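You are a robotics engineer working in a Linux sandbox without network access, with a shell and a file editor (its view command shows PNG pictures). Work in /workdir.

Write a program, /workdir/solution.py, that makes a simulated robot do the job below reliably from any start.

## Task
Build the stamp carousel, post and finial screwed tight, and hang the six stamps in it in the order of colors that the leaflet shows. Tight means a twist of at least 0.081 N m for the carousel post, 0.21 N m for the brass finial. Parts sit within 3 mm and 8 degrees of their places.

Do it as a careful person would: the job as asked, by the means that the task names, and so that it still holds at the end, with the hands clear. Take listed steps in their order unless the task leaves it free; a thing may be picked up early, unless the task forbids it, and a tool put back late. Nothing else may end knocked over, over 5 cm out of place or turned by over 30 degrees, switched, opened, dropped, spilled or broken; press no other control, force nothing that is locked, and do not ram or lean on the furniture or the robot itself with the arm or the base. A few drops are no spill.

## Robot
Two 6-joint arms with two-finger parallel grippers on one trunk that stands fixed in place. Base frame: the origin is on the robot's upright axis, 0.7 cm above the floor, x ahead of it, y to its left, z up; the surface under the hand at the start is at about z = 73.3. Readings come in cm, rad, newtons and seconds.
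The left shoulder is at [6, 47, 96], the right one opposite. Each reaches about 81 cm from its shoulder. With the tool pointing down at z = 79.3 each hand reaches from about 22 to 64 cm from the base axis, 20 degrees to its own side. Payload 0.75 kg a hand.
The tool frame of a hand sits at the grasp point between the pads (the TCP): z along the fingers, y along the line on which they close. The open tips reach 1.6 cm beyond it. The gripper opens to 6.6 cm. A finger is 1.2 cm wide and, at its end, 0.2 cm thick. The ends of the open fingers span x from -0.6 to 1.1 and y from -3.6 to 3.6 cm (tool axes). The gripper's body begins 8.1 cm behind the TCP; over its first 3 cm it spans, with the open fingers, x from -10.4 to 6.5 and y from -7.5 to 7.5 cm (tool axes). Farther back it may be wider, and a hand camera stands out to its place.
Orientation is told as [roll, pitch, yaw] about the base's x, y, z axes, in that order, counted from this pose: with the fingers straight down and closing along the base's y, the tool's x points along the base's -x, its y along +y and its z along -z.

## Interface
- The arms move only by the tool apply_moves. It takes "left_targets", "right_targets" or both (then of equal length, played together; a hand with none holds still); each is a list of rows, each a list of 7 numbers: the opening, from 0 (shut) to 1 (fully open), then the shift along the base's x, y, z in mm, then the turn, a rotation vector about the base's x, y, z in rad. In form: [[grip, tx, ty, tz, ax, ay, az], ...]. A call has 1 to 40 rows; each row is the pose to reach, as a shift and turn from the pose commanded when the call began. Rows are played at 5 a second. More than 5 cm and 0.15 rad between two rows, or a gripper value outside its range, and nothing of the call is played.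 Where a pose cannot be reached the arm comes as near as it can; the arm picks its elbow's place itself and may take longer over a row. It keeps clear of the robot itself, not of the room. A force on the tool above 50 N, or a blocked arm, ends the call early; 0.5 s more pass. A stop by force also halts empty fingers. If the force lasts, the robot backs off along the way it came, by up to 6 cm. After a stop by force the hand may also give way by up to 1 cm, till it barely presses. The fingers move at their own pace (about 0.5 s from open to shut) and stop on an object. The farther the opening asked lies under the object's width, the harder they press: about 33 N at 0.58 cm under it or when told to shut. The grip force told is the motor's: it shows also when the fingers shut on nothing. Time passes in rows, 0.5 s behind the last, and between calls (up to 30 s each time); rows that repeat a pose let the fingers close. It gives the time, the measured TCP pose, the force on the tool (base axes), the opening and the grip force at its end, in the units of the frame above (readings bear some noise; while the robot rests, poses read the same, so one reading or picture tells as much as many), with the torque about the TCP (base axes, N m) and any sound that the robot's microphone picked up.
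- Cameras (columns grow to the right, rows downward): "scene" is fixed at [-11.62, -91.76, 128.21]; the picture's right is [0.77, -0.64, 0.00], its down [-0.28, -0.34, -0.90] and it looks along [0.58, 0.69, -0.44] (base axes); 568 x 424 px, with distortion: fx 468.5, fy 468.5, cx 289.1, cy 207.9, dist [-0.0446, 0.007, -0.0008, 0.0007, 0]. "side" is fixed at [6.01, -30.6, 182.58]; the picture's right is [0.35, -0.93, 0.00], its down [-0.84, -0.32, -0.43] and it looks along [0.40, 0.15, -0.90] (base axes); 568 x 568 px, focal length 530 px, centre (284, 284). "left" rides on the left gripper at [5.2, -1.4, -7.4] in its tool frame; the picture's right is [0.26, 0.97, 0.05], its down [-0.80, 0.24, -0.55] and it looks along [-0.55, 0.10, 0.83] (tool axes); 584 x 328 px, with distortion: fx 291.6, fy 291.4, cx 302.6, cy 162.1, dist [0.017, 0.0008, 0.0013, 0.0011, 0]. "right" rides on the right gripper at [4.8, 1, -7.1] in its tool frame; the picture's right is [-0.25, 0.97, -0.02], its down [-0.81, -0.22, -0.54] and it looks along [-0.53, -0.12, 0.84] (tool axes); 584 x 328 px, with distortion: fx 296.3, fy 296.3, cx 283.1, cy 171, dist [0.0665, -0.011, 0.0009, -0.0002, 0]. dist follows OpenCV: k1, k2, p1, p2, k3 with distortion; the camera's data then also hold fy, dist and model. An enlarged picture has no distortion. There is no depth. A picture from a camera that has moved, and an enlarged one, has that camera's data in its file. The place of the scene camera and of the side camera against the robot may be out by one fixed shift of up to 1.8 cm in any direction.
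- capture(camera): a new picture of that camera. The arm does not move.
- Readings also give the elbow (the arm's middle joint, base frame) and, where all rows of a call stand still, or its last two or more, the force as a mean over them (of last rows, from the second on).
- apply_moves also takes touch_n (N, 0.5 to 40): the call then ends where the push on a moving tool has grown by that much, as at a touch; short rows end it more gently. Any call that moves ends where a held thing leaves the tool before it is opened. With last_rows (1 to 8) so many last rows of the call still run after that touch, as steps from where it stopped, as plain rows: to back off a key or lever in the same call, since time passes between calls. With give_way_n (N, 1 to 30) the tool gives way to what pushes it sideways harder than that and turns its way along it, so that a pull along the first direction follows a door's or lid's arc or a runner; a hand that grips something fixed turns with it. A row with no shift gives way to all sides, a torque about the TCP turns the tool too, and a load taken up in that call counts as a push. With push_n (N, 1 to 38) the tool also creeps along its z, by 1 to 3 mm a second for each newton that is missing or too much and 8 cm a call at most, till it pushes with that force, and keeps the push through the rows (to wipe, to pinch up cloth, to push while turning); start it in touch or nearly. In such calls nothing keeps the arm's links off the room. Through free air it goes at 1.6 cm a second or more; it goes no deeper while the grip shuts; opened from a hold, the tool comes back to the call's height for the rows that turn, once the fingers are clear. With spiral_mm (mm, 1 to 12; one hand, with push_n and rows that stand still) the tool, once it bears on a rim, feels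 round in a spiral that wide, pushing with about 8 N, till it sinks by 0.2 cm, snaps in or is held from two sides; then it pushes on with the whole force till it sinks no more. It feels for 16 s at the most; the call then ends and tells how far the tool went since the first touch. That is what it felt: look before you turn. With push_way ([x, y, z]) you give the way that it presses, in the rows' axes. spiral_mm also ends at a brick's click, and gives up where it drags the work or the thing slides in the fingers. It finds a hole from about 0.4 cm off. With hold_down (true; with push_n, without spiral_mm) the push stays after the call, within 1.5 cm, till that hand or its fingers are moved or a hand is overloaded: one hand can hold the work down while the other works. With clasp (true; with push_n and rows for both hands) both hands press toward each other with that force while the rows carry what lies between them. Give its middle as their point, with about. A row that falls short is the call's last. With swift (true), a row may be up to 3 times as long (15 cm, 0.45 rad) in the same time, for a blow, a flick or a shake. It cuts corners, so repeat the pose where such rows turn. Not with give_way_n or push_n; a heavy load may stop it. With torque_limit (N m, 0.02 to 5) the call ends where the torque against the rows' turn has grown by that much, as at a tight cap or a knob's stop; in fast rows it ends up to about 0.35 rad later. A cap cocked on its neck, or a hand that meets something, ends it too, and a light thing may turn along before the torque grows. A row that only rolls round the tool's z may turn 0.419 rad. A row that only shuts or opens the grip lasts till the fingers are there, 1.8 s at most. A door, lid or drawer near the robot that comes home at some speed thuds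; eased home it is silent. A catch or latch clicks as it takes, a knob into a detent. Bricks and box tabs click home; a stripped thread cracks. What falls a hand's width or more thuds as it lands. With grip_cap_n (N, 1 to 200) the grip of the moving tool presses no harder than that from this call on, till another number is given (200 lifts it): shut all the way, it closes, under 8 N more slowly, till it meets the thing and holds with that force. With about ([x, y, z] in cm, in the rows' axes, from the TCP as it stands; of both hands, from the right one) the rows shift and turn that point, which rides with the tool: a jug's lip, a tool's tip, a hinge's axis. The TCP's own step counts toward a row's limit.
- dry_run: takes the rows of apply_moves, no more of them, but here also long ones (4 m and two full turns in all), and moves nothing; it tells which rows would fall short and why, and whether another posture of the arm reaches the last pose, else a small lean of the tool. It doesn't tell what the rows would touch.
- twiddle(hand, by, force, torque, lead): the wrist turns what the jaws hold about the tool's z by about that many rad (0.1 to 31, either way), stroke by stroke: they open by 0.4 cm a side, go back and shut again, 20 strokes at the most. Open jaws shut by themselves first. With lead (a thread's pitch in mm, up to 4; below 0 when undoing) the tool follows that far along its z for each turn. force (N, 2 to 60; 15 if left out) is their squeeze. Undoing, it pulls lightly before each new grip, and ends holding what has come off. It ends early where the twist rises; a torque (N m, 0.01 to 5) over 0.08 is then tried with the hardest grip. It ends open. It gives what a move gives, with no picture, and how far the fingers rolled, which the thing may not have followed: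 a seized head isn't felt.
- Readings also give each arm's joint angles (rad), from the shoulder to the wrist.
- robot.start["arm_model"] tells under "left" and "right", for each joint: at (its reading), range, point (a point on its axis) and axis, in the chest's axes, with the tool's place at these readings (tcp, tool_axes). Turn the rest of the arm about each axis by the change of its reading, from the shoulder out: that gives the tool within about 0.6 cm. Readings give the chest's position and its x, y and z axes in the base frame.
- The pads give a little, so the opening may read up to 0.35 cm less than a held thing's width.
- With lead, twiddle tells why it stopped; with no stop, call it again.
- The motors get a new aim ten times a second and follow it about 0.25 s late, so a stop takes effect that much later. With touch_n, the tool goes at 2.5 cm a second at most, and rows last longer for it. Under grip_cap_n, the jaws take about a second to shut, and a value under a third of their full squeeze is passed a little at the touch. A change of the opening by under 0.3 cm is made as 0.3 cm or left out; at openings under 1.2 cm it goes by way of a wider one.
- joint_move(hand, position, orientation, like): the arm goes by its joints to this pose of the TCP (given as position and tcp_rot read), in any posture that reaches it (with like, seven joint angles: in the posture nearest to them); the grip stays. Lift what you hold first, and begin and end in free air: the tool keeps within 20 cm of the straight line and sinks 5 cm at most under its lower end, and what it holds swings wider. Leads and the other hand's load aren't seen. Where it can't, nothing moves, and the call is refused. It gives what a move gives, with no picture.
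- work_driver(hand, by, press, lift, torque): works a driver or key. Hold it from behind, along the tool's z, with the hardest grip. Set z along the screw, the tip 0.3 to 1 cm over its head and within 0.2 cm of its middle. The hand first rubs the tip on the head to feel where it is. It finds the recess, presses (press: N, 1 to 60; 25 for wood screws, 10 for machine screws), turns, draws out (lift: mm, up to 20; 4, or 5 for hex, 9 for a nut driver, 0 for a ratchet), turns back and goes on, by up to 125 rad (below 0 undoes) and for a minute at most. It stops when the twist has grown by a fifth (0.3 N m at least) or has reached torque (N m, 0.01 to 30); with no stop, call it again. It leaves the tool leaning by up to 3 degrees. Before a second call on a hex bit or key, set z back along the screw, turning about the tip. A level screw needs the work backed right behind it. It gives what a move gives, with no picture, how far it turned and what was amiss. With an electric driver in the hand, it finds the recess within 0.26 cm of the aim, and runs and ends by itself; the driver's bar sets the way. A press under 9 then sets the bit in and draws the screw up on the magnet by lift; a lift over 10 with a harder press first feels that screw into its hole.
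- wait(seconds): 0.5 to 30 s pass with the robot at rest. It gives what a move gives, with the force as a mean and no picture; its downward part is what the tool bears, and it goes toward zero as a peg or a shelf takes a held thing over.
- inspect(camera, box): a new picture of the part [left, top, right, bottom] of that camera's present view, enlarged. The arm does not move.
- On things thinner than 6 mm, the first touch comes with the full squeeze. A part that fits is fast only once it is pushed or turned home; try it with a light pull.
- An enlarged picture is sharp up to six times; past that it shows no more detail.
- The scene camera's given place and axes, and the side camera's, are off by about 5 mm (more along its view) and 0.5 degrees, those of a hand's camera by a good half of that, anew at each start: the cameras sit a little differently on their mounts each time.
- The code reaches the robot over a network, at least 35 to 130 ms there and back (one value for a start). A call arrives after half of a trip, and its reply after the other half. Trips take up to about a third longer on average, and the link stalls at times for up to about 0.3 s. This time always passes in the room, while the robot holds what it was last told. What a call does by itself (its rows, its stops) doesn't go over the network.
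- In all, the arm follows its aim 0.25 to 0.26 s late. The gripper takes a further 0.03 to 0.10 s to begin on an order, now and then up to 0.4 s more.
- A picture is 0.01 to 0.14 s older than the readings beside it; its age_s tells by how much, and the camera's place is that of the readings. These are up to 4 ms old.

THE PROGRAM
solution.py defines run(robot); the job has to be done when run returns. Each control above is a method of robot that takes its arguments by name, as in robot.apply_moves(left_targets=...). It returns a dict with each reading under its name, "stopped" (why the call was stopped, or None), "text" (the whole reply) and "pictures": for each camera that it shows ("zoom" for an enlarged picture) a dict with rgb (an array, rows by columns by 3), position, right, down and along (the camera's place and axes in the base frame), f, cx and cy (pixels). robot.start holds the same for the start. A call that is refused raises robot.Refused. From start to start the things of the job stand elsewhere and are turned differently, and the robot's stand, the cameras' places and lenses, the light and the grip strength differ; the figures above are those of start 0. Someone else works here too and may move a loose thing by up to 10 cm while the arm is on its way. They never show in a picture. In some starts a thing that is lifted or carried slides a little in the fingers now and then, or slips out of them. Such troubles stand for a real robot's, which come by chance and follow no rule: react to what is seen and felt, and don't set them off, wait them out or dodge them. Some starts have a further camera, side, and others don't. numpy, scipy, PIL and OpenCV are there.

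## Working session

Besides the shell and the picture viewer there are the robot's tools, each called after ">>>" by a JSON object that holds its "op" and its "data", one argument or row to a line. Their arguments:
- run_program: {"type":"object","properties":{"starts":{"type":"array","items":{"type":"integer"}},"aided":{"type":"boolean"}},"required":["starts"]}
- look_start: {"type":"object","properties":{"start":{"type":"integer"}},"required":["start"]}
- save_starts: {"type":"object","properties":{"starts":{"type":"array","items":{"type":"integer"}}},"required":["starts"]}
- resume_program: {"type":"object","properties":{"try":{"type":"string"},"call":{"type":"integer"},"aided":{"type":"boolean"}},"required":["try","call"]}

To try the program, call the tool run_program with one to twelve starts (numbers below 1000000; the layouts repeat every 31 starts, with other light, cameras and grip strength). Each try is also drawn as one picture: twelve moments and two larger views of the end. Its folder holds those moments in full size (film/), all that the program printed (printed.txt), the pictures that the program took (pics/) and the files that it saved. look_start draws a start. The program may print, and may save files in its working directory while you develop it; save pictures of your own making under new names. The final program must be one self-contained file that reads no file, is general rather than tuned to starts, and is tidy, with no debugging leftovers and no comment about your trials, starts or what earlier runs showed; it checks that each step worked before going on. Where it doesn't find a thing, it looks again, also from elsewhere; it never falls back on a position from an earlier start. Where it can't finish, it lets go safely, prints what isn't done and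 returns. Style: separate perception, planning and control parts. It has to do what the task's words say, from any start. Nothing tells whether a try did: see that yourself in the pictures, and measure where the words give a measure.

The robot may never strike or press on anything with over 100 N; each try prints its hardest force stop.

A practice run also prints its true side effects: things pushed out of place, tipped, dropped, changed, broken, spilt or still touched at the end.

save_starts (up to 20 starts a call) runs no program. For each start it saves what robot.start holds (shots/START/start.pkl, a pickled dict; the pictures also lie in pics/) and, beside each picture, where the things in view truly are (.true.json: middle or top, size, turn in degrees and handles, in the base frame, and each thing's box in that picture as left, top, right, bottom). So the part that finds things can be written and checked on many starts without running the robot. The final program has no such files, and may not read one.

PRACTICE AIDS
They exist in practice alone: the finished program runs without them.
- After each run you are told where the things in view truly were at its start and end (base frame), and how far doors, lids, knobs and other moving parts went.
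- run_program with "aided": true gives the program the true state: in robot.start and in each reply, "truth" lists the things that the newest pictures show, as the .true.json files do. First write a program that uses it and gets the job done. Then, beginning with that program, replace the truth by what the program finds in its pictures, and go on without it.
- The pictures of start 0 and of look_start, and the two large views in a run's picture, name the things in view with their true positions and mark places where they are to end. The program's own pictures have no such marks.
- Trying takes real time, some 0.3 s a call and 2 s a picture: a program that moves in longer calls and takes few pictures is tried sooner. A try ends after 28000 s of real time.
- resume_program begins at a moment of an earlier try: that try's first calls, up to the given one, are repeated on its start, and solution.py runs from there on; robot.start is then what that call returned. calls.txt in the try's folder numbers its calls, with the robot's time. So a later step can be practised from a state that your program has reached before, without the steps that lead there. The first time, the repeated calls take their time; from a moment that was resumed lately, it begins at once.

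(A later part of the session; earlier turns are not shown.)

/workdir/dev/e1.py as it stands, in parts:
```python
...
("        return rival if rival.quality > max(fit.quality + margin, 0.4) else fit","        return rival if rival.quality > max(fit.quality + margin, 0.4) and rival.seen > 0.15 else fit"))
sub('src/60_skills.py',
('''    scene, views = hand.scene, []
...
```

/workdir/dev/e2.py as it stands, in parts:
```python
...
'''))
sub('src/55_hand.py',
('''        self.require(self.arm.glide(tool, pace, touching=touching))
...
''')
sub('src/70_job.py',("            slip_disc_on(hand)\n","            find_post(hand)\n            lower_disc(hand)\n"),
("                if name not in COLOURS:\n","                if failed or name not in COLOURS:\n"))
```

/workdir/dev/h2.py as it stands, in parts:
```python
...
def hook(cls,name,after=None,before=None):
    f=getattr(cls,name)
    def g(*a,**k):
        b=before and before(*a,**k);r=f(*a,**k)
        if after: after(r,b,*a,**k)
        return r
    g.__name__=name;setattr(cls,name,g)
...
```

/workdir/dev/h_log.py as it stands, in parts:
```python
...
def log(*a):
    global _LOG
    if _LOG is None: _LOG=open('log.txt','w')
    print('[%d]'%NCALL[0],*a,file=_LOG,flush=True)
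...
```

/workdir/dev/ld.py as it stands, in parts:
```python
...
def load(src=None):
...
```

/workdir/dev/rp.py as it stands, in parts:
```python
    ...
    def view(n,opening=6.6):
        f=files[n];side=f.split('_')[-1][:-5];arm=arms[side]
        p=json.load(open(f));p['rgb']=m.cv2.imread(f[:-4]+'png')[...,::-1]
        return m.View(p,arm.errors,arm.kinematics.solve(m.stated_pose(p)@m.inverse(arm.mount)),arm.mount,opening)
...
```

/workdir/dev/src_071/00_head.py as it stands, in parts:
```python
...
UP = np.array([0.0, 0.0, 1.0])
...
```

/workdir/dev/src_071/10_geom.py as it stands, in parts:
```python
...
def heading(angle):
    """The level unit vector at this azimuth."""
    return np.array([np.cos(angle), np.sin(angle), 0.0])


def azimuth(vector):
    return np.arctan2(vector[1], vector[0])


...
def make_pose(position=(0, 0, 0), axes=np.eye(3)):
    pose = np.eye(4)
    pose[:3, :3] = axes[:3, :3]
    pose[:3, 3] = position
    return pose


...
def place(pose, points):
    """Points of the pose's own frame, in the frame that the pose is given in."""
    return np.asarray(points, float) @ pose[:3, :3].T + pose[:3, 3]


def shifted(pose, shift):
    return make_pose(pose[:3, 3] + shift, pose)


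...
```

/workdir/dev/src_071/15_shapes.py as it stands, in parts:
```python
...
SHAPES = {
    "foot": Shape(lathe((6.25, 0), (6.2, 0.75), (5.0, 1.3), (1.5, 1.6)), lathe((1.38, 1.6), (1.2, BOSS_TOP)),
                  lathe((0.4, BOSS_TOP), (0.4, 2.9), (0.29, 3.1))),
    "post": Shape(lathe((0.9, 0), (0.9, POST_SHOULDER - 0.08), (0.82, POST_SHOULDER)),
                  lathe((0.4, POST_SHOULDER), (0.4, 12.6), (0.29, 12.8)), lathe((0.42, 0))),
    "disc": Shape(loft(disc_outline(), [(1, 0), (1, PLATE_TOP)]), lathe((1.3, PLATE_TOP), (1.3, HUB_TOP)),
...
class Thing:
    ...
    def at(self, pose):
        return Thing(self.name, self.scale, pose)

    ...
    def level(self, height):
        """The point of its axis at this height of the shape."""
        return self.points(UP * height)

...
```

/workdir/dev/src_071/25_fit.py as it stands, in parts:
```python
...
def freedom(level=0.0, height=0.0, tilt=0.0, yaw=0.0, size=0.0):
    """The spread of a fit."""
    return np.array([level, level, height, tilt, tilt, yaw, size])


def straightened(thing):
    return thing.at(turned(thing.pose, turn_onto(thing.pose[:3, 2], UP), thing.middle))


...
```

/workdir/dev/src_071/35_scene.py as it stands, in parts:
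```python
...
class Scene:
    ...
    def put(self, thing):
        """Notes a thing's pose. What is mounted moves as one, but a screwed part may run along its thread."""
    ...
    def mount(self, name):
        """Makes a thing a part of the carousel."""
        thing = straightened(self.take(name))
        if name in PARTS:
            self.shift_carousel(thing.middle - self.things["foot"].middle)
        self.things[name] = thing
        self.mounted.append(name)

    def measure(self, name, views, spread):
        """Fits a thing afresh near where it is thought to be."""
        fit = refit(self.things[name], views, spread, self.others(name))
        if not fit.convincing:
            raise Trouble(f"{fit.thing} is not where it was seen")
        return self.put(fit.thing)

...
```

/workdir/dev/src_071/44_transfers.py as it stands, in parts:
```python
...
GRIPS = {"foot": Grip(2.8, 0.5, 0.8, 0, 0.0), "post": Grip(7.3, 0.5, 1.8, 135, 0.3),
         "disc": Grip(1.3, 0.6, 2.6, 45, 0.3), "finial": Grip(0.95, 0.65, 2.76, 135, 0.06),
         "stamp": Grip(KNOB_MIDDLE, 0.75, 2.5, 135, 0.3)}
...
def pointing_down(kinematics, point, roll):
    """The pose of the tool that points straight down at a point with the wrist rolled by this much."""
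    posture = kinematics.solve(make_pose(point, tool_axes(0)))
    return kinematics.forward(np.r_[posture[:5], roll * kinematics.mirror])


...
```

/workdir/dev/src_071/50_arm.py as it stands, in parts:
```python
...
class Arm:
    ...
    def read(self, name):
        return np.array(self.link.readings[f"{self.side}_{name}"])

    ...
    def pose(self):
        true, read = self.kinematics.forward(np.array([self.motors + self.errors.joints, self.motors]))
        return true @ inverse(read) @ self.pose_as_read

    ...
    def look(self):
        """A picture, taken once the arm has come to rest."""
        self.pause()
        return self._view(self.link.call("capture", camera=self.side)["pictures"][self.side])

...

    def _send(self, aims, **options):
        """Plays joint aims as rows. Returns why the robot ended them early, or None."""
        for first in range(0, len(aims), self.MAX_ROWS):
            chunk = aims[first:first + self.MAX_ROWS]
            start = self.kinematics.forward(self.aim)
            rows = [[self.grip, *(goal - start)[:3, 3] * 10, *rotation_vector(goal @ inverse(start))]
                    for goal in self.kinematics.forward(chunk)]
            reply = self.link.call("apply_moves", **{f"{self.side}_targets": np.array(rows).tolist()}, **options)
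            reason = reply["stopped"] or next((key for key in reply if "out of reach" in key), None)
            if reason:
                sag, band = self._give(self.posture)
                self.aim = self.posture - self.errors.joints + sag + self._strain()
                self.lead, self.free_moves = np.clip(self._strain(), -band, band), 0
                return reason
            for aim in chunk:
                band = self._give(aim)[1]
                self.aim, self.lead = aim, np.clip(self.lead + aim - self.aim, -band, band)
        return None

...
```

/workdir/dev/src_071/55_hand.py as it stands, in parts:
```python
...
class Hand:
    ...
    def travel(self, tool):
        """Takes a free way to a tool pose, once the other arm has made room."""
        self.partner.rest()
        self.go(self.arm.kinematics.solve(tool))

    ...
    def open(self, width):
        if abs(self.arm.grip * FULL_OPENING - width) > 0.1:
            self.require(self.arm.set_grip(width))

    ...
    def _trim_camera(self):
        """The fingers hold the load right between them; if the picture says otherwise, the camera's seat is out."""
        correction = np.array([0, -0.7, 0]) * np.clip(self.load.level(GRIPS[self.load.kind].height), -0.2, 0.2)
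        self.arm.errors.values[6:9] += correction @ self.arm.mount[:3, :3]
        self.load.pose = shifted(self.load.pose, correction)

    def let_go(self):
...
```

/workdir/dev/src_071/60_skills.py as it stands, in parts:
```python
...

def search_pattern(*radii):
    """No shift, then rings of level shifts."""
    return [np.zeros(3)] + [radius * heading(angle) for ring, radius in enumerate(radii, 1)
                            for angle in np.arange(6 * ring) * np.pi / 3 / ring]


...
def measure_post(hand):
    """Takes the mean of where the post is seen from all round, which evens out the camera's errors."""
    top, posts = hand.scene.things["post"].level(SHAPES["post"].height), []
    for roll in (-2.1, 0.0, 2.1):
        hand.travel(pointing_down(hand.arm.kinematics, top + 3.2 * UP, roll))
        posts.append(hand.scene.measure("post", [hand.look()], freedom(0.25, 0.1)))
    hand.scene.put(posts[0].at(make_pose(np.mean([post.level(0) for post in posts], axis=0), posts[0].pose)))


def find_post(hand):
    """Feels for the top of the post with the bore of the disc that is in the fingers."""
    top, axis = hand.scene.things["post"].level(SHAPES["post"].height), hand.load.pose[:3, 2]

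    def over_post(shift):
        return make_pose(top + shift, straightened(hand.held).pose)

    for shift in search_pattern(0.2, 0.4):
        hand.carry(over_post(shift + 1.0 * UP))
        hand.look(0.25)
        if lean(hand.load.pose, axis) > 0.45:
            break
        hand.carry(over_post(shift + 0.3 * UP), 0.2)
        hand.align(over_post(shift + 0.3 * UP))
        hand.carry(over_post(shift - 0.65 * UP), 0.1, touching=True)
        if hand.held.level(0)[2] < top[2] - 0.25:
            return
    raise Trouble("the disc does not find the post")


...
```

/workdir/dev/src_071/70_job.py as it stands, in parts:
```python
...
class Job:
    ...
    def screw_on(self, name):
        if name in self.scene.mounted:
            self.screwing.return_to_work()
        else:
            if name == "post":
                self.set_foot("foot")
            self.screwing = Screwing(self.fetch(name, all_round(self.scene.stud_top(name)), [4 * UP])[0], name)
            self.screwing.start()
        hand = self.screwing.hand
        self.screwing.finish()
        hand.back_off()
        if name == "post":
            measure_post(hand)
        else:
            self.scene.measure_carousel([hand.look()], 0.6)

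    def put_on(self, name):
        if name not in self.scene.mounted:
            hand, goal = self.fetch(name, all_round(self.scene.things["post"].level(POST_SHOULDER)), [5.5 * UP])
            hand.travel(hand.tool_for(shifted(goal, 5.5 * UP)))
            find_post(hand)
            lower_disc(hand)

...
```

View /workdir/view/spots.png

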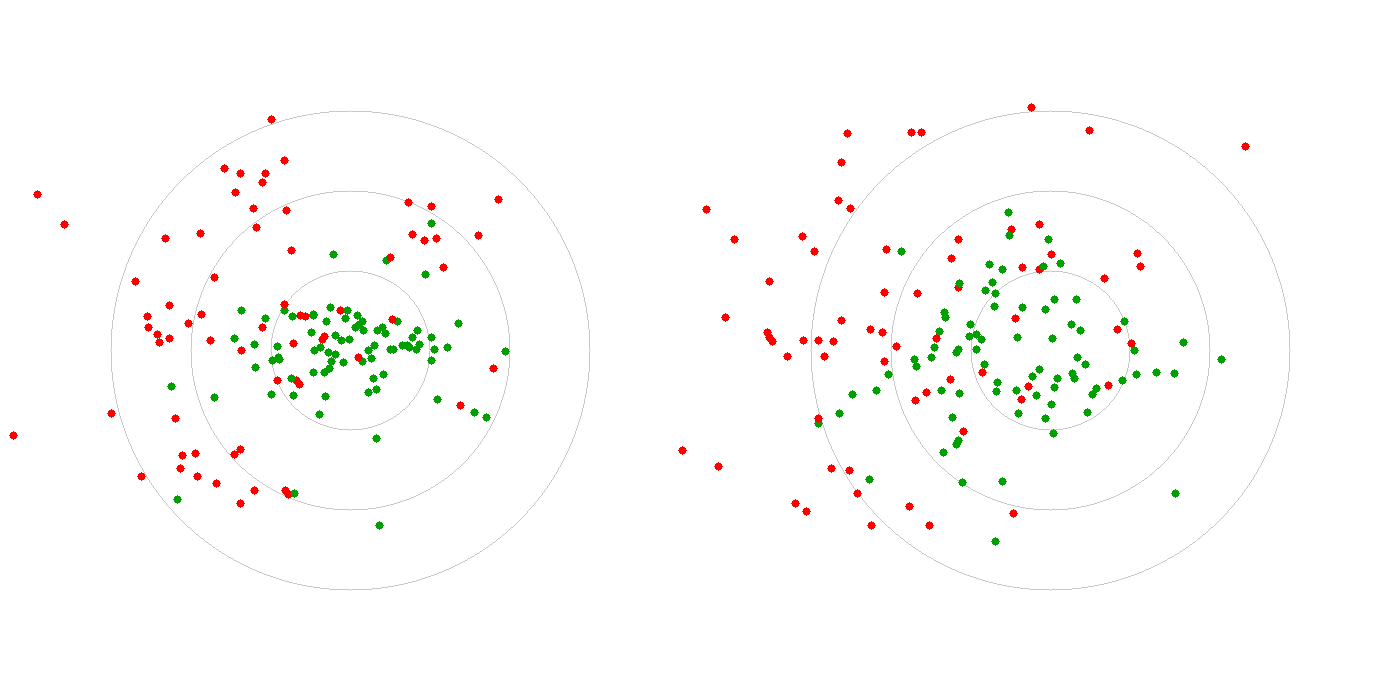

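```bash
cd /workdir/dev; python3 - <<'E'
def sub(f,a,b):
    s=open('src/'+f).read();assert s.count(a)==1,(f,a);open('src/'+f,'w').write(s.replace(a,b))
sub('60_skills.py','''def search_pattern(*radii):
    """No shift, then rings of level shifts."""
    return [np.zeros(3)] + [radius * heading(angle) for ring, radius in enumerate(radii, 1)
''','''def search_pattern(first, radii):
    """No shift, then rings of level shifts, each of which begins at the azimuth `first`."""
    return [np.zeros(3)] + [radius * heading(first + angle) for ring, radius in enumerate(radii, 1)
''')
sub('60_skills.py','''    """Takes the mean of where the post is seen from all round, which evens out the camera's errors."""
    top, posts = hand.scene.things["post"].level(SHAPES["post"].height), []
    for roll in (-2.1, 0.0, 2.1):
        hand.travel(pointing_down(hand.arm.kinematics, top + 3.2 * UP, roll))
        posts.append(hand.scene.measure("post", [hand.look()], freedom(0.25, 0.1)))
    hand.scene.put(posts[0].at(make_pose(np.mean([post.level(0) for post in posts], axis=0), posts[0].pose)))
''','''    """Takes the mean of where the post is seen from all round; what turns with the wrist is the camera's error."""
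    post, views, places = hand.scene.things["post"], [], []
    for roll in (-2.1, 0.0, 2.1):
        hand.travel(pointing_down(hand.arm.kinematics, post.level(post.shape.height) + 3.2 * UP, roll))
        views.append(hand.look())
        places.append(hand.scene.measure("post", views[-1:], freedom(0.25, 0.1)).level(0))
    mean = np.mean(places, axis=0)
    hand.scene.put(post.at(make_pose(mean, post.pose)))
    hand.arm.trim_camera(np.mean([(seen - mean) @ view.tool[:3, :3] for seen, view in zip(places, views)], axis=0))
''')
sub('60_skills.py','''hand.load.pose[:3, 2]

    def over_post(shift):
        return make_pose(top + shift, straightened(hand.held).pose)

    for shift in search_pattern(0.2, 0.4):
''','''hand.load.pose[:3, 2]
    inward = azimuth(hand.arm.kinematics.shoulder - top)    # the soft arm strays outward as it goes down

    def over_post(shift):
        return make_pose(top + 0.04 * heading(inward) + shift, straightened(hand.held).pose)

    for shift in search_pattern(inward, (0.2, 0.4)):
''')
sub('55_hand.py','''        correction = np.array([0, -0.7, 0]) * np.clip(self.load.level(GRIPS[self.load.kind].height), -0.2, 0.2)
        self.arm.errors.values[6:9] += correction @ self.arm.mount[:3, :3]
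        self.load.pose = shifted(self.load.pose, correction)
''','''        error = np.array([0, 0.7, 0]) * np.clip(self.load.level(GRIPS[self.load.kind].height), -0.2, 0.2)
        self.arm.trim_camera(error)
        self.load.pose = shifted(self.load.pose, -error)
''')
sub('50_arm.py','''    def _send(self, aims, **options):
''','''    def trim_camera(self, error):
        """Corrects the camera's seat for the shift, in the tool's frame, by which it shows things out of place."""
        self.errors.values[6:9] -= error @ self.mount[:3, :3]

    def _send(self, aims, **options):
''')
sub('70_job.py','''        if name == "post":
            measure_post(hand)
        else:
            self.scene.measure_carousel''','''        if name == "finial":
            self.scene.measure_carousel''')
sub('70_job.py','''        if name not in self.scene.mounted:
            hand, goal''','''        if name not in self.scene.mounted:
            measure_post(self.screwing.hand)
            hand, goal''')
E
grep -n "search_pattern\|measure_post\|trim_camera" src/*; cat > h4.py <<'E'
hook(Arm,'trim_camera',lambda r,b,a,e:log('   TRIM',a.side,(e*10).round(1)))
_dump0=dump
def dump(o,f):
    if f!='views.pkl': _dump0(o,f)
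E
cat build.sh; ./build.sh h_log.py h2.py h3.py h4.py; df -h /workdir | tail -1
```

```text
src/50_arm.py:103:    def trim_camera(self, error):
src/55_hand.py:156:        self._trim_camera()
src/55_hand.py:158:    def _trim_camera(self):
src/55_hand.py:161:        self.arm.trim_camera(error)
src/60_skills.py:5:def search_pattern(first, radii):
src/60_skills.py:169:def measure_post(hand):
src/60_skills.py:178:    hand.arm.trim_camera(np.mean([(seen - mean) @ view.tool[:3, :3] for seen, view in zip(places, views)], axis=0))
src/60_skills.py:189:    for shift in search_pattern(inward, (0.2, 0.4)):
src/70_job.py:153:            measure_post(self.screwing.hand)
#!/bin/bash
# usage: build.sh [extra files appended]
cd /workdir/dev; cat src/*.py "$@" > /workdir/solution.py; python3 -m py_compile /workdir/solution.py && wc -l /workdir/solution.py
2825 /workdir/solution.py
/dev/vda        252G   22G   61G  26% /
```

>>> {"op": "run_program", "data": {
  "starts": [142,141,136,271,135,137,139,54,63,42,77,72],
  "aided": true
}}

```text
start 142: the program ran to its end; ended at 2047 s after 1374 calls; force stops 0; side effects: none; picture: runs/075_start142/film.png
truly, at the start (base frame, cm): carousel foot middle [39.6, 2.3, 76.2], turned 152.0 degrees; stamp holder disc middle [49.4, -18.7, 76.1], turned 122.0 degrees; white office stamp middle [52.8, 31.8, 78.5], turned -4.0 degrees; yellow office stamp middle [45.7, 45.3, 78.5], turned 36.0 degrees; green office stamp middle [33.3, 44.2, 78.5], turned -87.0 degrees; blue office stamp middle [34.5, 33.1, 78.5], turned -142.0 degrees; red office stamp middle [58.9, 40.8, 77.9], turned -82.0 degrees; black office stamp middle [60.8, 22.9, 77.9], turned 159.0 degrees; carousel post middle [37.5, -32.5, 81.4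], turned -4.0 degrees; brass finial middle [47.7, -43.4, 76.2], turned 142.0 degrees; stamp board middle [44.1, 36.0, 75.0], turned -93.0 degrees; carousel board middle [50.6, -32.2, 75.4], turned -41.0 degrees
truly, at the end (base frame, cm): carousel foot middle [39.5, -3.6, 76.2], turned 131.0 degrees; stamp holder disc middle [39.5, -3.6, 87.8], turned 132.0 degrees; white office stamp middle [38.0, -8.4, 86.4], turned -18.0 degrees; yellow office stamp middle [42.8, -7.3, 86.4], turned -138.0 degrees; green office stamp middle [44.4, -2.5, 86.4], turned -79.0 degrees; blue office stamp middle [41.1, 1.1, 86.4], turned -18.0 degrees; red office stamp middle [36.3, 0.1, 86.4], turned -138.0 degrees; black office stamp middle [34.7, -4.6, 86.4], turned 100.0 degrees; carousel post middle [39.5, -3.6, 83.1], turned 43.0 degrees; brass finial middle [39.5, -3.6, 89.5], turned -14.0 degrees; stamp board middle [44.3, 36.0, 75.0], turned -93.0 degrees; carousel board middle [50.6, -32.2, 75.4], turned -41.0 degrees
Trouble the left arm stopped: stopped in row 4 (left hand): the held thing left the tool; the commanded pose is now the measured one
Trouble the foot is not where it was seen
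Trouble the post is not where it was seen
Trouble the post is not where it was seen
Trouble the left arm stopped: stopped in row 7 (left hand): the held thing left the tool; the commanded pose is now the measured one
left: [] worst mm/yaw/tilt [1.3 2.  0. ] order [1 1 1 1 1]

start 141: the program ran to its end; ended at 1312 s after 888 calls; force stops 0; side effects: none; picture: runs/075_start141/film.png
truly, at the start (base frame, cm): carousel foot middle [53.1, -2.6, 76.2], turned -114.0 degrees; stamp holder disc middle [55.1, -37.7, 76.1], turned 120.0 degrees; red office stamp middle [53.5, 24.6, 78.6], turned 112.0 degrees; yellow office stamp middle [55.0, 18.3, 78.6], turned 117.0 degrees; green office stamp middle [32.7, 38.6, 78.0], turned -155.0 degrees; blue office stamp middle [30.3, 29.5, 78.0], turned -169.0 degrees; white office stamp middle [32.1, 16.6, 78.0], turned -175.0 degrees; black office stamp middle [44.7, 29.3, 78.6], turned -99.0 degrees; carousel post middle [36.6, -27.5, 81.5], turned -119.0 degrees; brass finial middle [45.9, -36.1, 76.3], turned -118.0 degrees; stamp board middle [45.7, 25.4, 75.0], turned -87.0 degrees; carousel board middle [44.9, -37.1, 75.5], turned -85.0 degrees; carousel leaflet middle [73.5, 0.5, 88.0], turned -80.0 degrees
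truly, at the end (base frame, cm): carousel foot middle [37.3, -8.0, 76.2], turned -123.0 degrees; stamp holder disc middle [37.3, -8.0, 88.0], turned 135.0 degrees; red office stamp middle [35.9, -12.8, 86.6], turned 166.0 degrees; yellow office stamp middle [40.8, -11.5, 86.6], turned -135.0 degrees; green office stamp middle [42.1, -6.6, 86.6], turned -75.0 degrees; blue office stamp middle [38.6, -3.1, 86.6], turned -15.0 degrees; white office stamp middle [33.7, -4.4, 86.6], turned -135.0 degrees; black office stamp middle [32.4, -9.2, 86.6], turned -76.0 degrees; carousel post middle [37.3, -8.0, 83.3], turned 68.0 degrees; brass finial middle [37.3, -8.0, 89.7], turned 29.0 degrees; carousel board middle [44.9, -37.1, 75.5], turned -85.0 degrees; stamp board middle [45.7, 25.4, 75.0], turned -87.0 degrees
left: [] worst mm/yaw/tilt [1.3 1.  0. ] order [1 1 1 1 1]

start 136: the program ran to its end; ended at 1384 s after 995 calls; force stops 0; side effects: none; picture: runs/075_start136/film.png
truly, at the start (base frame, cm): carousel foot middle [42.3, -21.0, 76.1], turned 20.0 degrees; stamp holder disc middle [53.0, -41.9, 76.0], turned 160.0 degrees; red office stamp middle [43.0, 29.9, 77.8], turned -155.0 degrees; yellow office stamp middle [50.9, 12.0, 78.4], turned 138.0 degrees; green office stamp middle [31.2, 11.7, 77.8], turned -30.0 degrees; blue office stamp middle [60.2, 16.2, 77.8], turned -87.0 degrees; white office stamp middle [59.5, 7.3, 77.8], turned -39.0 degrees; black office stamp middle [31.4, 3.0, 77.8], turned 112.0 degrees; carousel post middle [40.2, -38.8, 81.1], turned -49.0 degrees; brass finial middle [44.1, -53.2, 76.1], turned -47.0 degrees; carousel board middle [45.2, -46.7, 75.4], turned -95.0 degrees; stamp board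 middle [46.2, 15.0, 75.0], turned -94.0 degrees
truly, at the end (base frame, cm): carousel foot middle [37.8, -9.8, 76.1], turned -8.0 degrees; stamp holder disc middle [37.8, -9.8, 87.3], turned -174.0 degrees; red office stamp middle [35.9, -14.2, 86.0], turned 157.0 degrees; yellow office stamp middle [40.6, -13.7, 86.0], turned -146.0 degrees; green office stamp middle [42.5, -9.3, 86.0], turned -84.0 degrees; blue office stamp middle [39.8, -5.4, 86.0], turned 157.0 degrees; white office stamp middle [35.0, -5.9, 86.0], turned -146.0 degrees; black office stamp middle [33.0, -10.3, 86.0], turned 96.0 degrees; carousel post middle [37.8, -9.8, 82.8], turned 135.0 degrees; brass finial middle [37.8, -9.8, 88.9], turned 164.0 degrees; carousel board middle [45.1, -46.7, 75.4], turned -95.0 degrees
left: [] worst mm/yaw/tilt [0.6 2.  0. ] order [1 1 1 1 1]

start 271: the program ran to its end; ended at 1602 s after 1039 calls; force stops 0; side effects: none; picture: runs/075_start271/film.png
truly, at the start (base frame, cm): carousel foot middle [52.6, -2.7, 75.1], turned -118.0 degrees; stamp holder disc middle [67.0, -38.0, 74.9], turned -25.0 degrees; red office stamp middle [40.7, 21.7, 76.9], turned -107.0 degrees; yellow office stamp middle [55.5, 42.0, 77.5], turned 161.0 degrees; green office stamp middle [53.4, 15.7, 76.9], turned -102.0 degrees; blue office stamp middle [46.2, 41.5, 77.5], turned -124.0 degrees; white office stamp middle [54.0, 24.1, 77.5], turned -52.0 degrees; black office stamp middle [62.7, 40.8, 77.5], turned -70.0 degrees; carousel post middle [50.0, -25.1, 80.5], turned -73.0 degrees; brass finial middle [69.6, -22.1, 75.1], turned 19.0 degrees; stamp board middle [56.6, 30.9, 73.8], turned -85.0 degrees; carousel board middle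 [58.6, -31.3, 74.3], turned -89.0 degrees
truly, at the end (base frame, cm): carousel foot middle [44.8, -11.4, 75.1], turned -129.0 degrees; stamp holder disc middle [44.8, -11.4, 87.2], turned -8.0 degrees; red office stamp middle [41.6, -15.5, 85.8], turned -38.0 degrees; yellow office stamp middle [46.8, -16.2, 85.8], turned -158.0 degrees; green office stamp middle [49.9, -12.1, 85.8], turned 82.0 degrees; blue office stamp middle [48.0, -7.3, 85.8], turned -39.0 degrees; white office stamp middle [42.9, -6.6, 85.8], turned -158.0 degrees; black office stamp middle [39.6, -10.7, 85.8], turned -99.0 degrees; carousel post middle [44.8, -11.4, 82.3], turned 80.0 degrees; brass finial middle [44.8, -11.4, 89.0], turned 91.0 degrees; stamp board middle [56.6, 30.9, 73.8], turned -85.0 degrees; carousel board middle [58.6, -31.3, 74.3], turned -89.0 degrees
left: [] worst mm/yaw/tilt [0.9 1.  0. ] order [1 1 1 1 1]

start 135: the program ran to its end; ended at 1714 s after 1210 calls; force stops 0; side effects: none; picture: runs/075_start135/film.png
truly, at the start (base frame, cm): carousel foot middle [52.4, -10.7, 75.3], turned 10.0 degrees; stamp holder disc middle [58.9, -28.1, 75.1], turned 19.0 degrees; red office stamp middle [47.2, 36.5, 77.0], turned -25.0 degrees; yellow office stamp middle [33.6, 13.9, 77.0], turned 124.0 degrees; green office stamp middle [63.3, 15.7, 77.0], turned 73.0 degrees; blue office stamp middle [42.4, 6.6, 74.9], turned 14.0 degrees; white office stamp middle [62.7, 32.5, 77.0], turned 178.0 degrees; black office stamp middle [32.9, 25.6, 77.0], turned 61.0 degrees; carousel post middle [47.4, -26.7, 80.4], turned -142.0 degrees; brass finial middle [45.1, -52.0, 74.7], turned 77.0 degrees; stamp board middle [48.3, 22.3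, 74.1], turned -86.0 degrees; carousel board middle [55.3, -35.4, 74.5], turned -81.0 degrees
truly, at the end (base frame, cm): carousel foot middle [39.2, -7.9, 75.3], turned -12.0 degrees; stamp holder disc middle [39.2, -7.9, 86.7], turned 37.0 degrees; red office stamp middle [35.2, -10.9, 85.3], turned -54.0 degrees; yellow office stamp middle [39.7, -12.8, 85.3], turned -172.0 degrees; green office stamp middle [43.6, -9.8, 85.3], turned 66.0 degrees; blue office stamp middle [43.1, -5.0, 85.3], turned 127.0 degrees; white office stamp middle [38.6, -3.1, 85.3], turned -172.0 degrees; black office stamp middle [34.7, -6.0, 85.3], turned 67.0 degrees; carousel post middle [39.2, -7.9, 82.1], turned -88.0 degrees; brass finial middle [39.2, -7.9, 88.3], turned -20.0 degrees; carousel board middle [55.2, -35.5, 74.5], turned -81.0 degrees; stamp board middle [48.3, 22.3, 74.1], turned -86.0 degrees
left: [] worst mm/yaw/tilt [1.5 1.  0. ] order [1 1 1 1 1]

start 137: the program ran to its end; ended at 1387 s after 964 calls; force stops 0; side effects: none; picture: runs/075_start137/film.png
truly, at the start (base frame, cm): carousel foot middle [51.8, -6.4, 76.4], turned 20.0 degrees; stamp holder disc middle [55.0, -34.2, 76.2], turned -84.0 degrees; red office stamp middle [34.1, 27.7, 78.1], turned -74.0 degrees; yellow office stamp middle [58.8, 16.3, 78.7], turned 84.0 degrees; green office stamp middle [33.2, 18.7, 78.1], turned -82.0 degrees; blue office stamp middle [53.9, 28.6, 78.7], turned -121.0 degrees; white office stamp middle [34.8, 5.2, 78.1], turned -57.0 degrees; black office stamp middle [61.4, 32.1, 78.1], turned -9.0 degrees; carousel post middle [35.2, -34.9, 81.5], turned -180.0 degrees; brass finial middle [39.1, -49.4, 76.4], turned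 122.0 degrees; carousel board middle [45.8, -40.5, 75.6], turned -76.0 degrees; carousel leaflet middle [76.1, -4.3, 88.1], turned -93.0 degrees
truly, at the end (base frame, cm): carousel foot middle [36.9, -10.9, 76.4], turned -25.0 degrees; stamp holder disc middle [36.9, -11.0, 87.9], turned -93.0 degrees; red office stamp middle [36.7, -15.9, 86.5], turned -3.0 degrees; yellow office stamp middle [41.0, -13.7, 86.5], turned 55.0 degrees; green office stamp middle [41.4, -8.7, 86.5], turned 116.0 degrees; blue office stamp middle [37.2, -6.0, 86.5], turned 177.0 degrees; white office stamp middle [32.8, -8.3, 86.5], turned -123.0 degrees; black office stamp middle [32.5, -13.2, 86.5], turned -63.0 degrees; carousel post middle [36.9, -10.9, 83.3], turned -157.0 degrees; brass finial middle [36.9, -10.9, 89.6], turned -148.0 degrees; carousel board middle [45.8, -40.5, 75.6], turned -76.0 degrees
left: [] worst mm/yaw/tilt [1.3 2.  0. ] order [1 1 1 1 1]

start 139: the program ran to its end; ended at 1352 s after 921 calls; force stops 0; side effects: none; picture: runs/075_start139/film.png
truly, at the start (base frame, cm): carousel foot middle [41.4, 4.0, 74.9], turned 153.0 degrees; stamp holder disc middle [49.9, -42.7, 74.8], turned -33.0 degrees; white office stamp middle [52.6, 33.2, 77.2], turned 150.0 degrees; yellow office stamp middle [34.1, 13.2, 74.6], turned -154.0 degrees; green office stamp middle [25.3, 31.3, 76.7], turned 81.0 degrees; blue office stamp middle [46.5, 40.2, 77.2], turned -165.0 degrees; red office stamp middle [42.6, 29.1, 77.2], turned 33.0 degrees; black office stamp middle [26.2, 24.0, 76.7], turned 53.0 degrees; carousel post middle [37.6, -20.7, 80.2], turned -83.0 degrees; brass finial middle [38.7, -27.5, 75.0], turned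 155.0 degrees; stamp board middle [42.6, 30.3, 73.7], turned -85.0 degrees
truly, at the end (base frame, cm): carousel foot middle [33.5, -5.5, 74.9], turned 133.0 degrees; stamp holder disc middle [33.5, -5.5, 86.6], turned 16.0 degrees; white office stamp middle [32.2, -10.4, 85.2], turned 166.0 degrees; yellow office stamp middle [37.0, -9.0, 85.2], turned -135.0 degrees; green office stamp middle [38.2, -4.2, 85.2], turned 105.0 degrees; blue office stamp middle [34.7, -0.7, 85.2], turned 167.0 degrees; red office stamp middle [29.9, -2.0, 85.2], turned 46.0 degrees; black office stamp middle [28.6, -6.8, 85.2], turned -75.0 degrees; carousel post middle [33.5, -5.5, 81.9], turned 65.0 degrees; brass finial middle [33.5, -5.5, 88.3], turned -153.0 degrees; stamp board middle [42.6, 30.3, 73.7], turned -85.0 degrees; carousel board middle [44.2, -31.7, 74.2], turned -109.0 degrees
left: [] worst mm/yaw/tilt [1.3 1.  0. ] order [1 1 1 1 1]

start 54: the program ran to its end; ended at 1615 s after 1047 calls; force stops 0; side effects: none; picture: runs/075_start54/film.png
truly, at the start (base frame, cm): carousel foot middle [52.6, -2.7, 75.1], turned -118.0 degrees; stamp holder disc middle [67.0, -38.0, 74.9], turned -25.0 degrees; red office stamp middle [40.7, 21.7, 76.9], turned -107.0 degrees; yellow office stamp middle [55.5, 42.0, 77.5], turned 161.0 degrees; green office stamp middle [53.4, 15.7, 76.9], turned -102.0 degrees; blue office stamp middle [46.2, 41.6, 77.5], turned -124.0 degrees; white office stamp middle [54.0, 24.1, 77.5], turned -52.0 degrees; black office stamp middle [62.7, 40.8, 77.5], turned -70.0 degrees; carousel post middle [50.0, -25.1, 80.5], turned -73.0 degrees; brass finial middle [69.6, -22.1, 75.1], turned 19.0 degrees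; stamp board middle [56.6, 30.9, 73.8], turned -85.0 degrees
truly, at the end (base frame, cm): carousel foot middle [45.3, -10.2, 75.1], turned -20.0 degrees; stamp holder disc middle [45.2, -10.2, 87.2], turned 97.0 degrees; red office stamp middle [50.0, -12.3, 85.8], turned -114.0 degrees; yellow office stamp middle [49.4, -7.1, 85.8], turned -54.0 degrees; green office stamp middle [44.7, -5.0, 85.8], turned 7.0 degrees; blue office stamp middle [40.5, -8.1, 85.8], turned 66.0 degrees; white office stamp middle [41.1, -13.2, 85.8], turned -53.0 degrees; black office stamp middle [45.8, -15.3, 85.8], turned 7.0 degrees; carousel post middle [45.3, -10.2, 82.3], turned -171.0 degrees; brass finial middle [45.3, -10.2, 89.0], turned -168.0 degrees; stamp board middle [56.6, 30.9, 73.8], turned -85.0 degrees; carousel board middle [58.6, -31.3, 74.3], turned -89.0 degrees
left: [] worst mm/yaw/tilt [1.4 1.  0. ] order [1 1 1 1 1]

start 63: the program ran to its end; ended at 1375 s after 913 calls; force stops 0; side effects: none; picture: runs/075_start63/film.png
truly, at the start (base frame, cm): carousel foot middle [45.9, -0.9, 75.8], turned 128.0 degrees; stamp holder disc middle [62.9, -37.3, 75.7], turned 1.0 degrees; red office stamp middle [50.8, 31.6, 78.3], turned -109.0 degrees; yellow office stamp middle [42.1, 30.3, 78.3], turned 105.0 degrees; green office stamp middle [29.2, 38.0, 77.7], turned 162.0 degrees; blue office stamp middle [45.8, 37.7, 78.3], turned -136.0 degrees; white office stamp middle [32.3, 20.9, 77.7], turned -140.0 degrees; black office stamp middle [51.4, 18.7, 77.7], turned -131.0 degrees; carousel post middle [41.4, -24.6, 81.4], turned 139.0 degrees; brass finial middle [38.1, -25.3, 75.8], turned 16.0 degrees; stamp board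 middle [48.1, 31.7, 74.5], turned -84.0 degrees
truly, at the end (base frame, cm): carousel foot middle [37.1, -7.1, 75.8], turned 131.0 degrees; stamp holder disc middle [37.2, -7.1, 88.4], turned 25.0 degrees; red office stamp middle [36.7, -12.5, 86.8], turned 175.0 degrees; yellow office stamp middle [41.5, -10.2, 86.8], turned 54.0 degrees; green office stamp middle [42.0, -4.8, 86.8], turned -65.0 degrees; blue office stamp middle [37.5, -1.8, 86.8], turned 176.0 degrees; white office stamp middle [32.8, -4.1, 86.8], turned -125.0 degrees; black office stamp middle [32.3, -9.4, 86.8], turned -65.0 degrees; carousel post middle [37.1, -7.1, 83.3], turned 43.0 degrees; brass finial middle [37.1, -7.1, 90.2], turned -126.0 degrees; stamp board middle [48.1, 31.7, 74.5], turned -84.0 degrees; carousel board middle [51.6, -32.7, 75.0], turned -86.0 degrees
left: [] worst mm/yaw/tilt [1.6 1.  0. ] order [1 1 1 1 1]

start 42: the program ran to its end; ended at 1663 s after 1134 calls; force stops 0; side effects: none; picture: runs/075_start42/film.png
truly, at the start (base frame, cm): carousel foot middle [52.4, -10.7, 75.3], turned 10.0 degrees; stamp holder disc middle [58.9, -28.1, 75.1], turned 19.0 degrees; red office stamp middle [47.2, 36.5, 77.0], turned -25.0 degrees; yellow office stamp middle [33.6, 13.9, 77.0], turned 124.0 degrees; green office stamp middle [63.3, 15.7, 77.0], turned 73.0 degrees; blue office stamp middle [42.4, 6.8, 74.9], turned 17.0 degrees; white office stamp middle [62.7, 32.5, 77.0], turned 178.0 degrees; black office stamp middle [32.9, 25.6, 77.0], turned 61.0 degrees; carousel post middle [47.4, -26.7, 80.4], turned -142.0 degrees; brass finial middle [45.1, -52.0, 74.7], turned 77.0 degrees; stamp board middle [48.3, 22.3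, 74.1], turned -86.0 degrees
truly, at the end (base frame, cm): carousel foot middle [40.6, -9.0, 75.3], turned -46.0 degrees; stamp holder disc middle [40.7, -9.0, 86.7], turned 12.0 degrees; red office stamp middle [39.2, -13.6, 85.3], turned -18.0 degrees; yellow office stamp middle [43.9, -12.6, 85.3], turned -141.0 degrees; green office stamp middle [45.4, -8.0, 85.3], turned -78.0 degrees; blue office stamp middle [42.2, -4.4, 85.3], turned -18.0 degrees; white office stamp middle [37.4, -5.4, 85.3], turned -138.0 degrees; black office stamp middle [35.9, -10.0, 85.3], turned -78.0 degrees; carousel post middle [40.6, -9.0, 82.1], turned -131.0 degrees; brass finial middle [40.6, -9.0, 88.3], turned -56.0 degrees; carousel board middle [55.3, -35.4, 74.5], turned -81.0 degrees; stamp board middle [48.1, 22.9, 74.1], turned -86.0 degrees
Trouble the red stamp is not where it was seen
left: [] worst mm/yaw/tilt [0.5 3.  0. ] order [1 1 1 1 1]

start 77: the program ran to its end; ended at 1364 s after 860 calls; force stops 0; side effects: none; picture: runs/075_start77/film.png
truly, at the start (base frame, cm): carousel foot middle [41.4, 4.0, 74.9], turned 153.0 degrees; stamp holder disc middle [49.9, -42.7, 74.8], turned -33.0 degrees; white office stamp middle [52.6, 33.2, 77.2], turned 150.0 degrees; yellow office stamp middle [34.1, 13.3, 74.6], turned -153.0 degrees; green office stamp middle [25.3, 31.3, 76.7], turned 81.0 degrees; blue office stamp middle [46.5, 40.2, 77.2], turned -165.0 degrees; red office stamp middle [42.6, 29.1, 77.2], turned 33.0 degrees; black office stamp middle [26.2, 24.0, 76.7], turned 53.0 degrees; carousel post middle [37.6, -20.7, 80.2], turned -83.0 degrees; brass finial middle [38.7, -27.5, 75.0], turned 155.0 degrees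; stamp board middle [42.6, 30.3, 73.7], turned -85.0 degrees; carousel leaflet middle [70.0, -6.2, 86.7], turned -86.0 degrees; carousel board middle [44.2, -31.7, 74.2], turned -109.0 degrees
truly, at the end (base frame, cm): carousel foot middle [33.5, -5.9, 74.9], turned 143.0 degrees; stamp holder disc middle [33.5, -5.9, 86.6], turned 21.0 degrees; white office stamp middle [32.6, -10.8, 85.2], turned 171.0 degrees; yellow office stamp middle [37.3, -9.0, 85.2], turned -129.0 degrees; green office stamp middle [38.2, -4.1, 85.2], turned 110.0 degrees; blue office stamp middle [34.3, -0.9, 85.2], turned 171.0 degrees; red office stamp middle [29.6, -2.7, 85.2], turned 50.0 degrees; black office stamp middle [28.8, -7.6, 85.2], turned -69.0 degrees; carousel post middle [33.5, -5.9, 81.9], turned 63.0 degrees; brass finial middle [33.5, -5.9, 88.3], turned -108.0 degrees; carousel board middle [44.2, -31.7, 74.2], turned -109.0 degrees; stamp board middle [42.5, 30.4, 73.7], turned -85.0 degrees
Trouble the right arm stopped: stopped in row 6 (right hand): the held thing left the tool; the commanded pose is now the measured one
left: [] worst mm/yaw/tilt [1.3 1.  0. ] order [1 1 1 1 1]

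start 72: the program ran to its end; ended at 1553 s after 1163 calls; force stops 0; side effects: none; picture: runs/075_start72/film.png
truly, at the start (base frame, cm): carousel foot middle [48.2, -6.3, 76.0], turned -5.0 degrees; stamp holder disc middle [43.6, -39.7, 75.8], turned 85.0 degrees; white office stamp middle [43.1, 8.6, 75.6], turned 10.0 degrees; yellow office stamp middle [39.0, 15.1, 78.2], turned -120.0 degrees; green office stamp middle [61.6, 29.5, 77.6], turned -120.0 degrees; blue office stamp middle [62.1, 37.6, 77.6], turned -173.0 degrees; red office stamp middle [31.4, 26.1, 77.6], turned -7.0 degrees; black office stamp middle [62.0, 18.1, 77.6], turned -95.0 degrees; carousel post middle [35.4, -25.0, 80.9], turned 125.0 degrees; brass finial middle [61.1, -32.4, 75.4], turned 68.0 degrees; stamp board middle [47.0, 24.8, 74.8], turned -87.0 degrees
truly, at the end (base frame, cm): carousel foot middle [36.4, -6.9, 76.0], turned -45.0 degrees; stamp holder disc middle [36.4, -6.9, 87.1], turned 81.0 degrees; white office stamp middle [35.6, -11.6, 85.8], turned -11.0 degrees; yellow office stamp middle [40.1, -9.9, 85.8], turned -129.0 degrees; green office stamp middle [40.8, -5.1, 85.8], turned 111.0 degrees; blue office stamp middle [37.1, -2.2, 85.8], turned 171.0 degrees; red office stamp middle [32.7, -3.9, 85.8], turned -130.0 degrees; black office stamp middle [31.9, -8.7, 85.8], turned -69.0 degrees; carousel post middle [36.4, -6.9, 82.6], turned -78.0 degrees; brass finial middle [36.4, -6.9, 88.7], turned 54.0 degrees; carousel board middle [45.1, -32.4, 75.2], turned -90.0 degrees; stamp board middle [46.7, 25.2, 74.8], turned -88.0 degrees
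left: [] worst mm/yaw/tilt [1.2 2.  0. ] order [1 1 1 1 1]
```

```bash
cd /workdir/dev; ./build.sh; cd /workdir/runs; for d in 075_start*; do f=$d/log.txt; n=$(grep -n 'STEP put the disc' $f | cut -d: -f1); e=$(grep -n 'STEP screw the finial' $f | cut -d: -f1); echo "$d $(sed -n "$n,${e}p" $f | grep TRIM | tr '\n' ' ') spots $(sed -n "$n,${e}p" $f | awk '/shut/{s=1} s' | grep -c settle) moves $(sed -n "$n,${e}p" $f | awk '/shut/{s=1} s' | grep -c 'move err')"; done; grep -n 'STEP\|TROUBLE\|HOP\|SURVEY' 075_start142/log.txt | cut -c1-170;  grep -n 'STEP\|TROUBLE\|HOP\|SURVEY' 075_start77/log.txt | cut -c1-170 | head -20
```

```text
2704 /workdir/solution.py
075_start135 [557]    TRIM right [0.2 0.2 0. ] [570]    TRIM right [0. 0. 0.]  spots 1 moves 9
075_start136 [362]    TRIM right [0.9 0.2 0. ] [374]    TRIM right [ 0. -0.  0.]  spots 1 moves 9
075_start137 [404]    TRIM right [-0.2  0.1 -0. ] [418]    TRIM right [0. 0. 0.]  spots 1 moves 10
075_start139 [370]    TRIM right [ 0.3 -0.3  0. ] [388]    TRIM right [0.  0.1 0. ]  spots 1 moves 20
075_start141 [343]    TRIM right [0.6 0.6 0. ] [356]    TRIM right [0.  0.1 0. ]  spots 2 moves 14
075_start142 [623]    TRIM right [ 2.  0. -0.] [637]    TRIM right [ 0.  -0.1  0. ]  spots 1 moves 9
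075_start271 [375]    TRIM right [-0.2 -0.1 -0. ] [387]    TRIM right [ 0. -0.  0.]  spots 1 moves 10
075_start42 [324]    TRIM right [-1.4  0.3 -0. ] [336]    TRIM right [ 0.  -0.2  0. ]  spots 1 moves 14
075_start54 [391]    TRIM right [ 0.9 -0.5  0. ] [403]    TRIM right [0.  0.3 0. ]  spots 1 moves 9
075_start63 [362]    TRIM right [ 1.1 -0.  -0. ] [379]    TRIM right [0.  0.1 0. ]  spots 2 moves 14
075_start72 [318]    TRIM right [-0.1 -0.4 -0. ] [333]    TRIM right [0.  0.2 0. ]  spots 1 moves 10
075_start77 [301]    TRIM right [ 0.4  0.1 -0. ] [313]    TRIM right [ 0.  -0.2  0. ]  spots 1 moves 20
1:[1] STEP read the leaflet cpu 0
3:[70] STEP get the foot into reach cpu 8
37:[140] SURVEY missing [] table 75.5 s 0.9550990364295758 
63:[155] TROUBLE the left arm stopped: stopped in row 4 (left hand): the held thing left the tool; the commanded pose is now the measured one
100:[230] SURVEY missing [] table 75.4 s 0.9550990364295758 
119:[238] TROUBLE the foot is not where it was seen
156:[312] SURVEY missing [] table 75.4 s 0.9550990364295758 
168:[313] STEP screw the post tight cpu 198
169:[313] HOP post right tilt 0 cost 0.8 [38.26 -2.66 78.35] True
240:[459] STEP put the disc on cpu 200
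246:[465] TROUBLE the post is not where it was seen
279:[537] SURVEY missing [] table 75.4 s 0.9550990364295758 
296:[543] TROUBLE the post is not where it was seen
329:[614] SURVEY missing [] table 75.4 s 0.9550990364295758 
349:[623] HOP disc right tilt 11 cost 0.6 [38.36 -2.94 87.61] True
382:[655] STEP screw the finial tight cpu 295
383:[655] HOP finial right tilt 0 cost 1.6 [38.41 -2.86 90.  ] True
519:[877] STEP keep the carousel off the table's edge cpu 298
520:[878] STEP hang the green stamp cpu 298
521:[878] HOP green left tilt 45 cost 2.9 [43.47 -2.39 84.07] True
577:[923] STEP hang the yellow stamp cpu 300
578:[923] HOP yellow left tilt 45 cost 4.5 [42.21 -7.2  83.99] True
592:[938] TROUBLE the left arm stopped: stopped in row 7 (left hand): the held thing left the tool; the commanded pose is now the measured one
622:[1010] SURVEY missing [] table 75.2 s 0.9550990364295758 
634:[1010] HOP yellow left tilt 101 cost 5.8 [44.84 19.84 76.18] False
677:[1033] HOP yellow left tilt 56 cost 2.5 [43.6  40.2  75.81] False
700:[1056] HOP yellow left tilt 45 cost 9.0 [54.4  -3.   75.21] False
722:[1079] HOP yellow right tilt 33 cost 2.5 [42.14 -7.04 83.87] True
775:[1118] STEP hang the white stamp cpu 359
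776:[1118] HOP white left tilt 33 cost 3.6 [37.52 -8.59 84.  ] True
855:[1181] STEP hang the black stamp cpu 364
856:[1181] HOP black left tilt 22 cost 1.6 [33.98 -5.13 84.11] True
901:[1218] STEP hang the red stamp cpu 367
902:[1218] HOP red left tilt 11 cost 1.0 [34.93 -0.26 84.07] True
950:[1252] STEP hang the blue stamp cpu 370
951:[1252] HOP blue left tilt 11 cost 1.2 [39.64  1.37 83.96] True
997:[1298] STEP try post and finial for tightness cpu 373
1012:[1350] STEP look the stamps over cpu 374
1:[1] STEP read the leaflet cpu 0
3:[69] STEP get the foot into reach cpu 8
37:[139] SURVEY missing [] table 73.7 s 0.9571749585861213 
72:[168] STEP screw the post tight cpu 32
73:[168] HOP post right tilt 0 cost 0.5 [34.09 -5.5  76.49] True
145:[292] STEP put the disc on cpu 33
155:[301] HOP disc right tilt 0 cost 0.5 [34.18 -5.45 85.98] True
199:[340] STEP screw the finial tight cpu 34
200:[340] HOP finial right tilt 0 cost 0.6 [34.27 -5.39 88.4 ] True
217:[353] TROUBLE the right arm stopped: stopped in row 6 (right hand): the held thing left the tool; the commanded pose is now the measured one
248:[426] SURVEY missing [] table 73.5 s 0.9571749585861213 
260:[426] HOP finial right tilt 0 cost 0.6 [34.08 -5.43 88.11] True
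384:[562] STEP keep the carousel off the table's edge cpu 123
385:[563] STEP hang the green stamp cpu 123
386:[563] HOP green left tilt 33 cost 2.3 [38.49 -4.06 82.33] True
436:[600] STEP hang the yellow stamp cpu 126
437:[600] HOP yellow left tilt 78 cost 14.4 [50.8 23.4 74.1] False
473:[626] HOP yellow left tilt 33 cost 3.5 [37.86 -8.98 82.37] True
521:[662] STEP hang the white stamp cpu 130
522:[662] HOP white left tilt 33 cost 3.2 [ 33.15 -10.85  82.33] True
```

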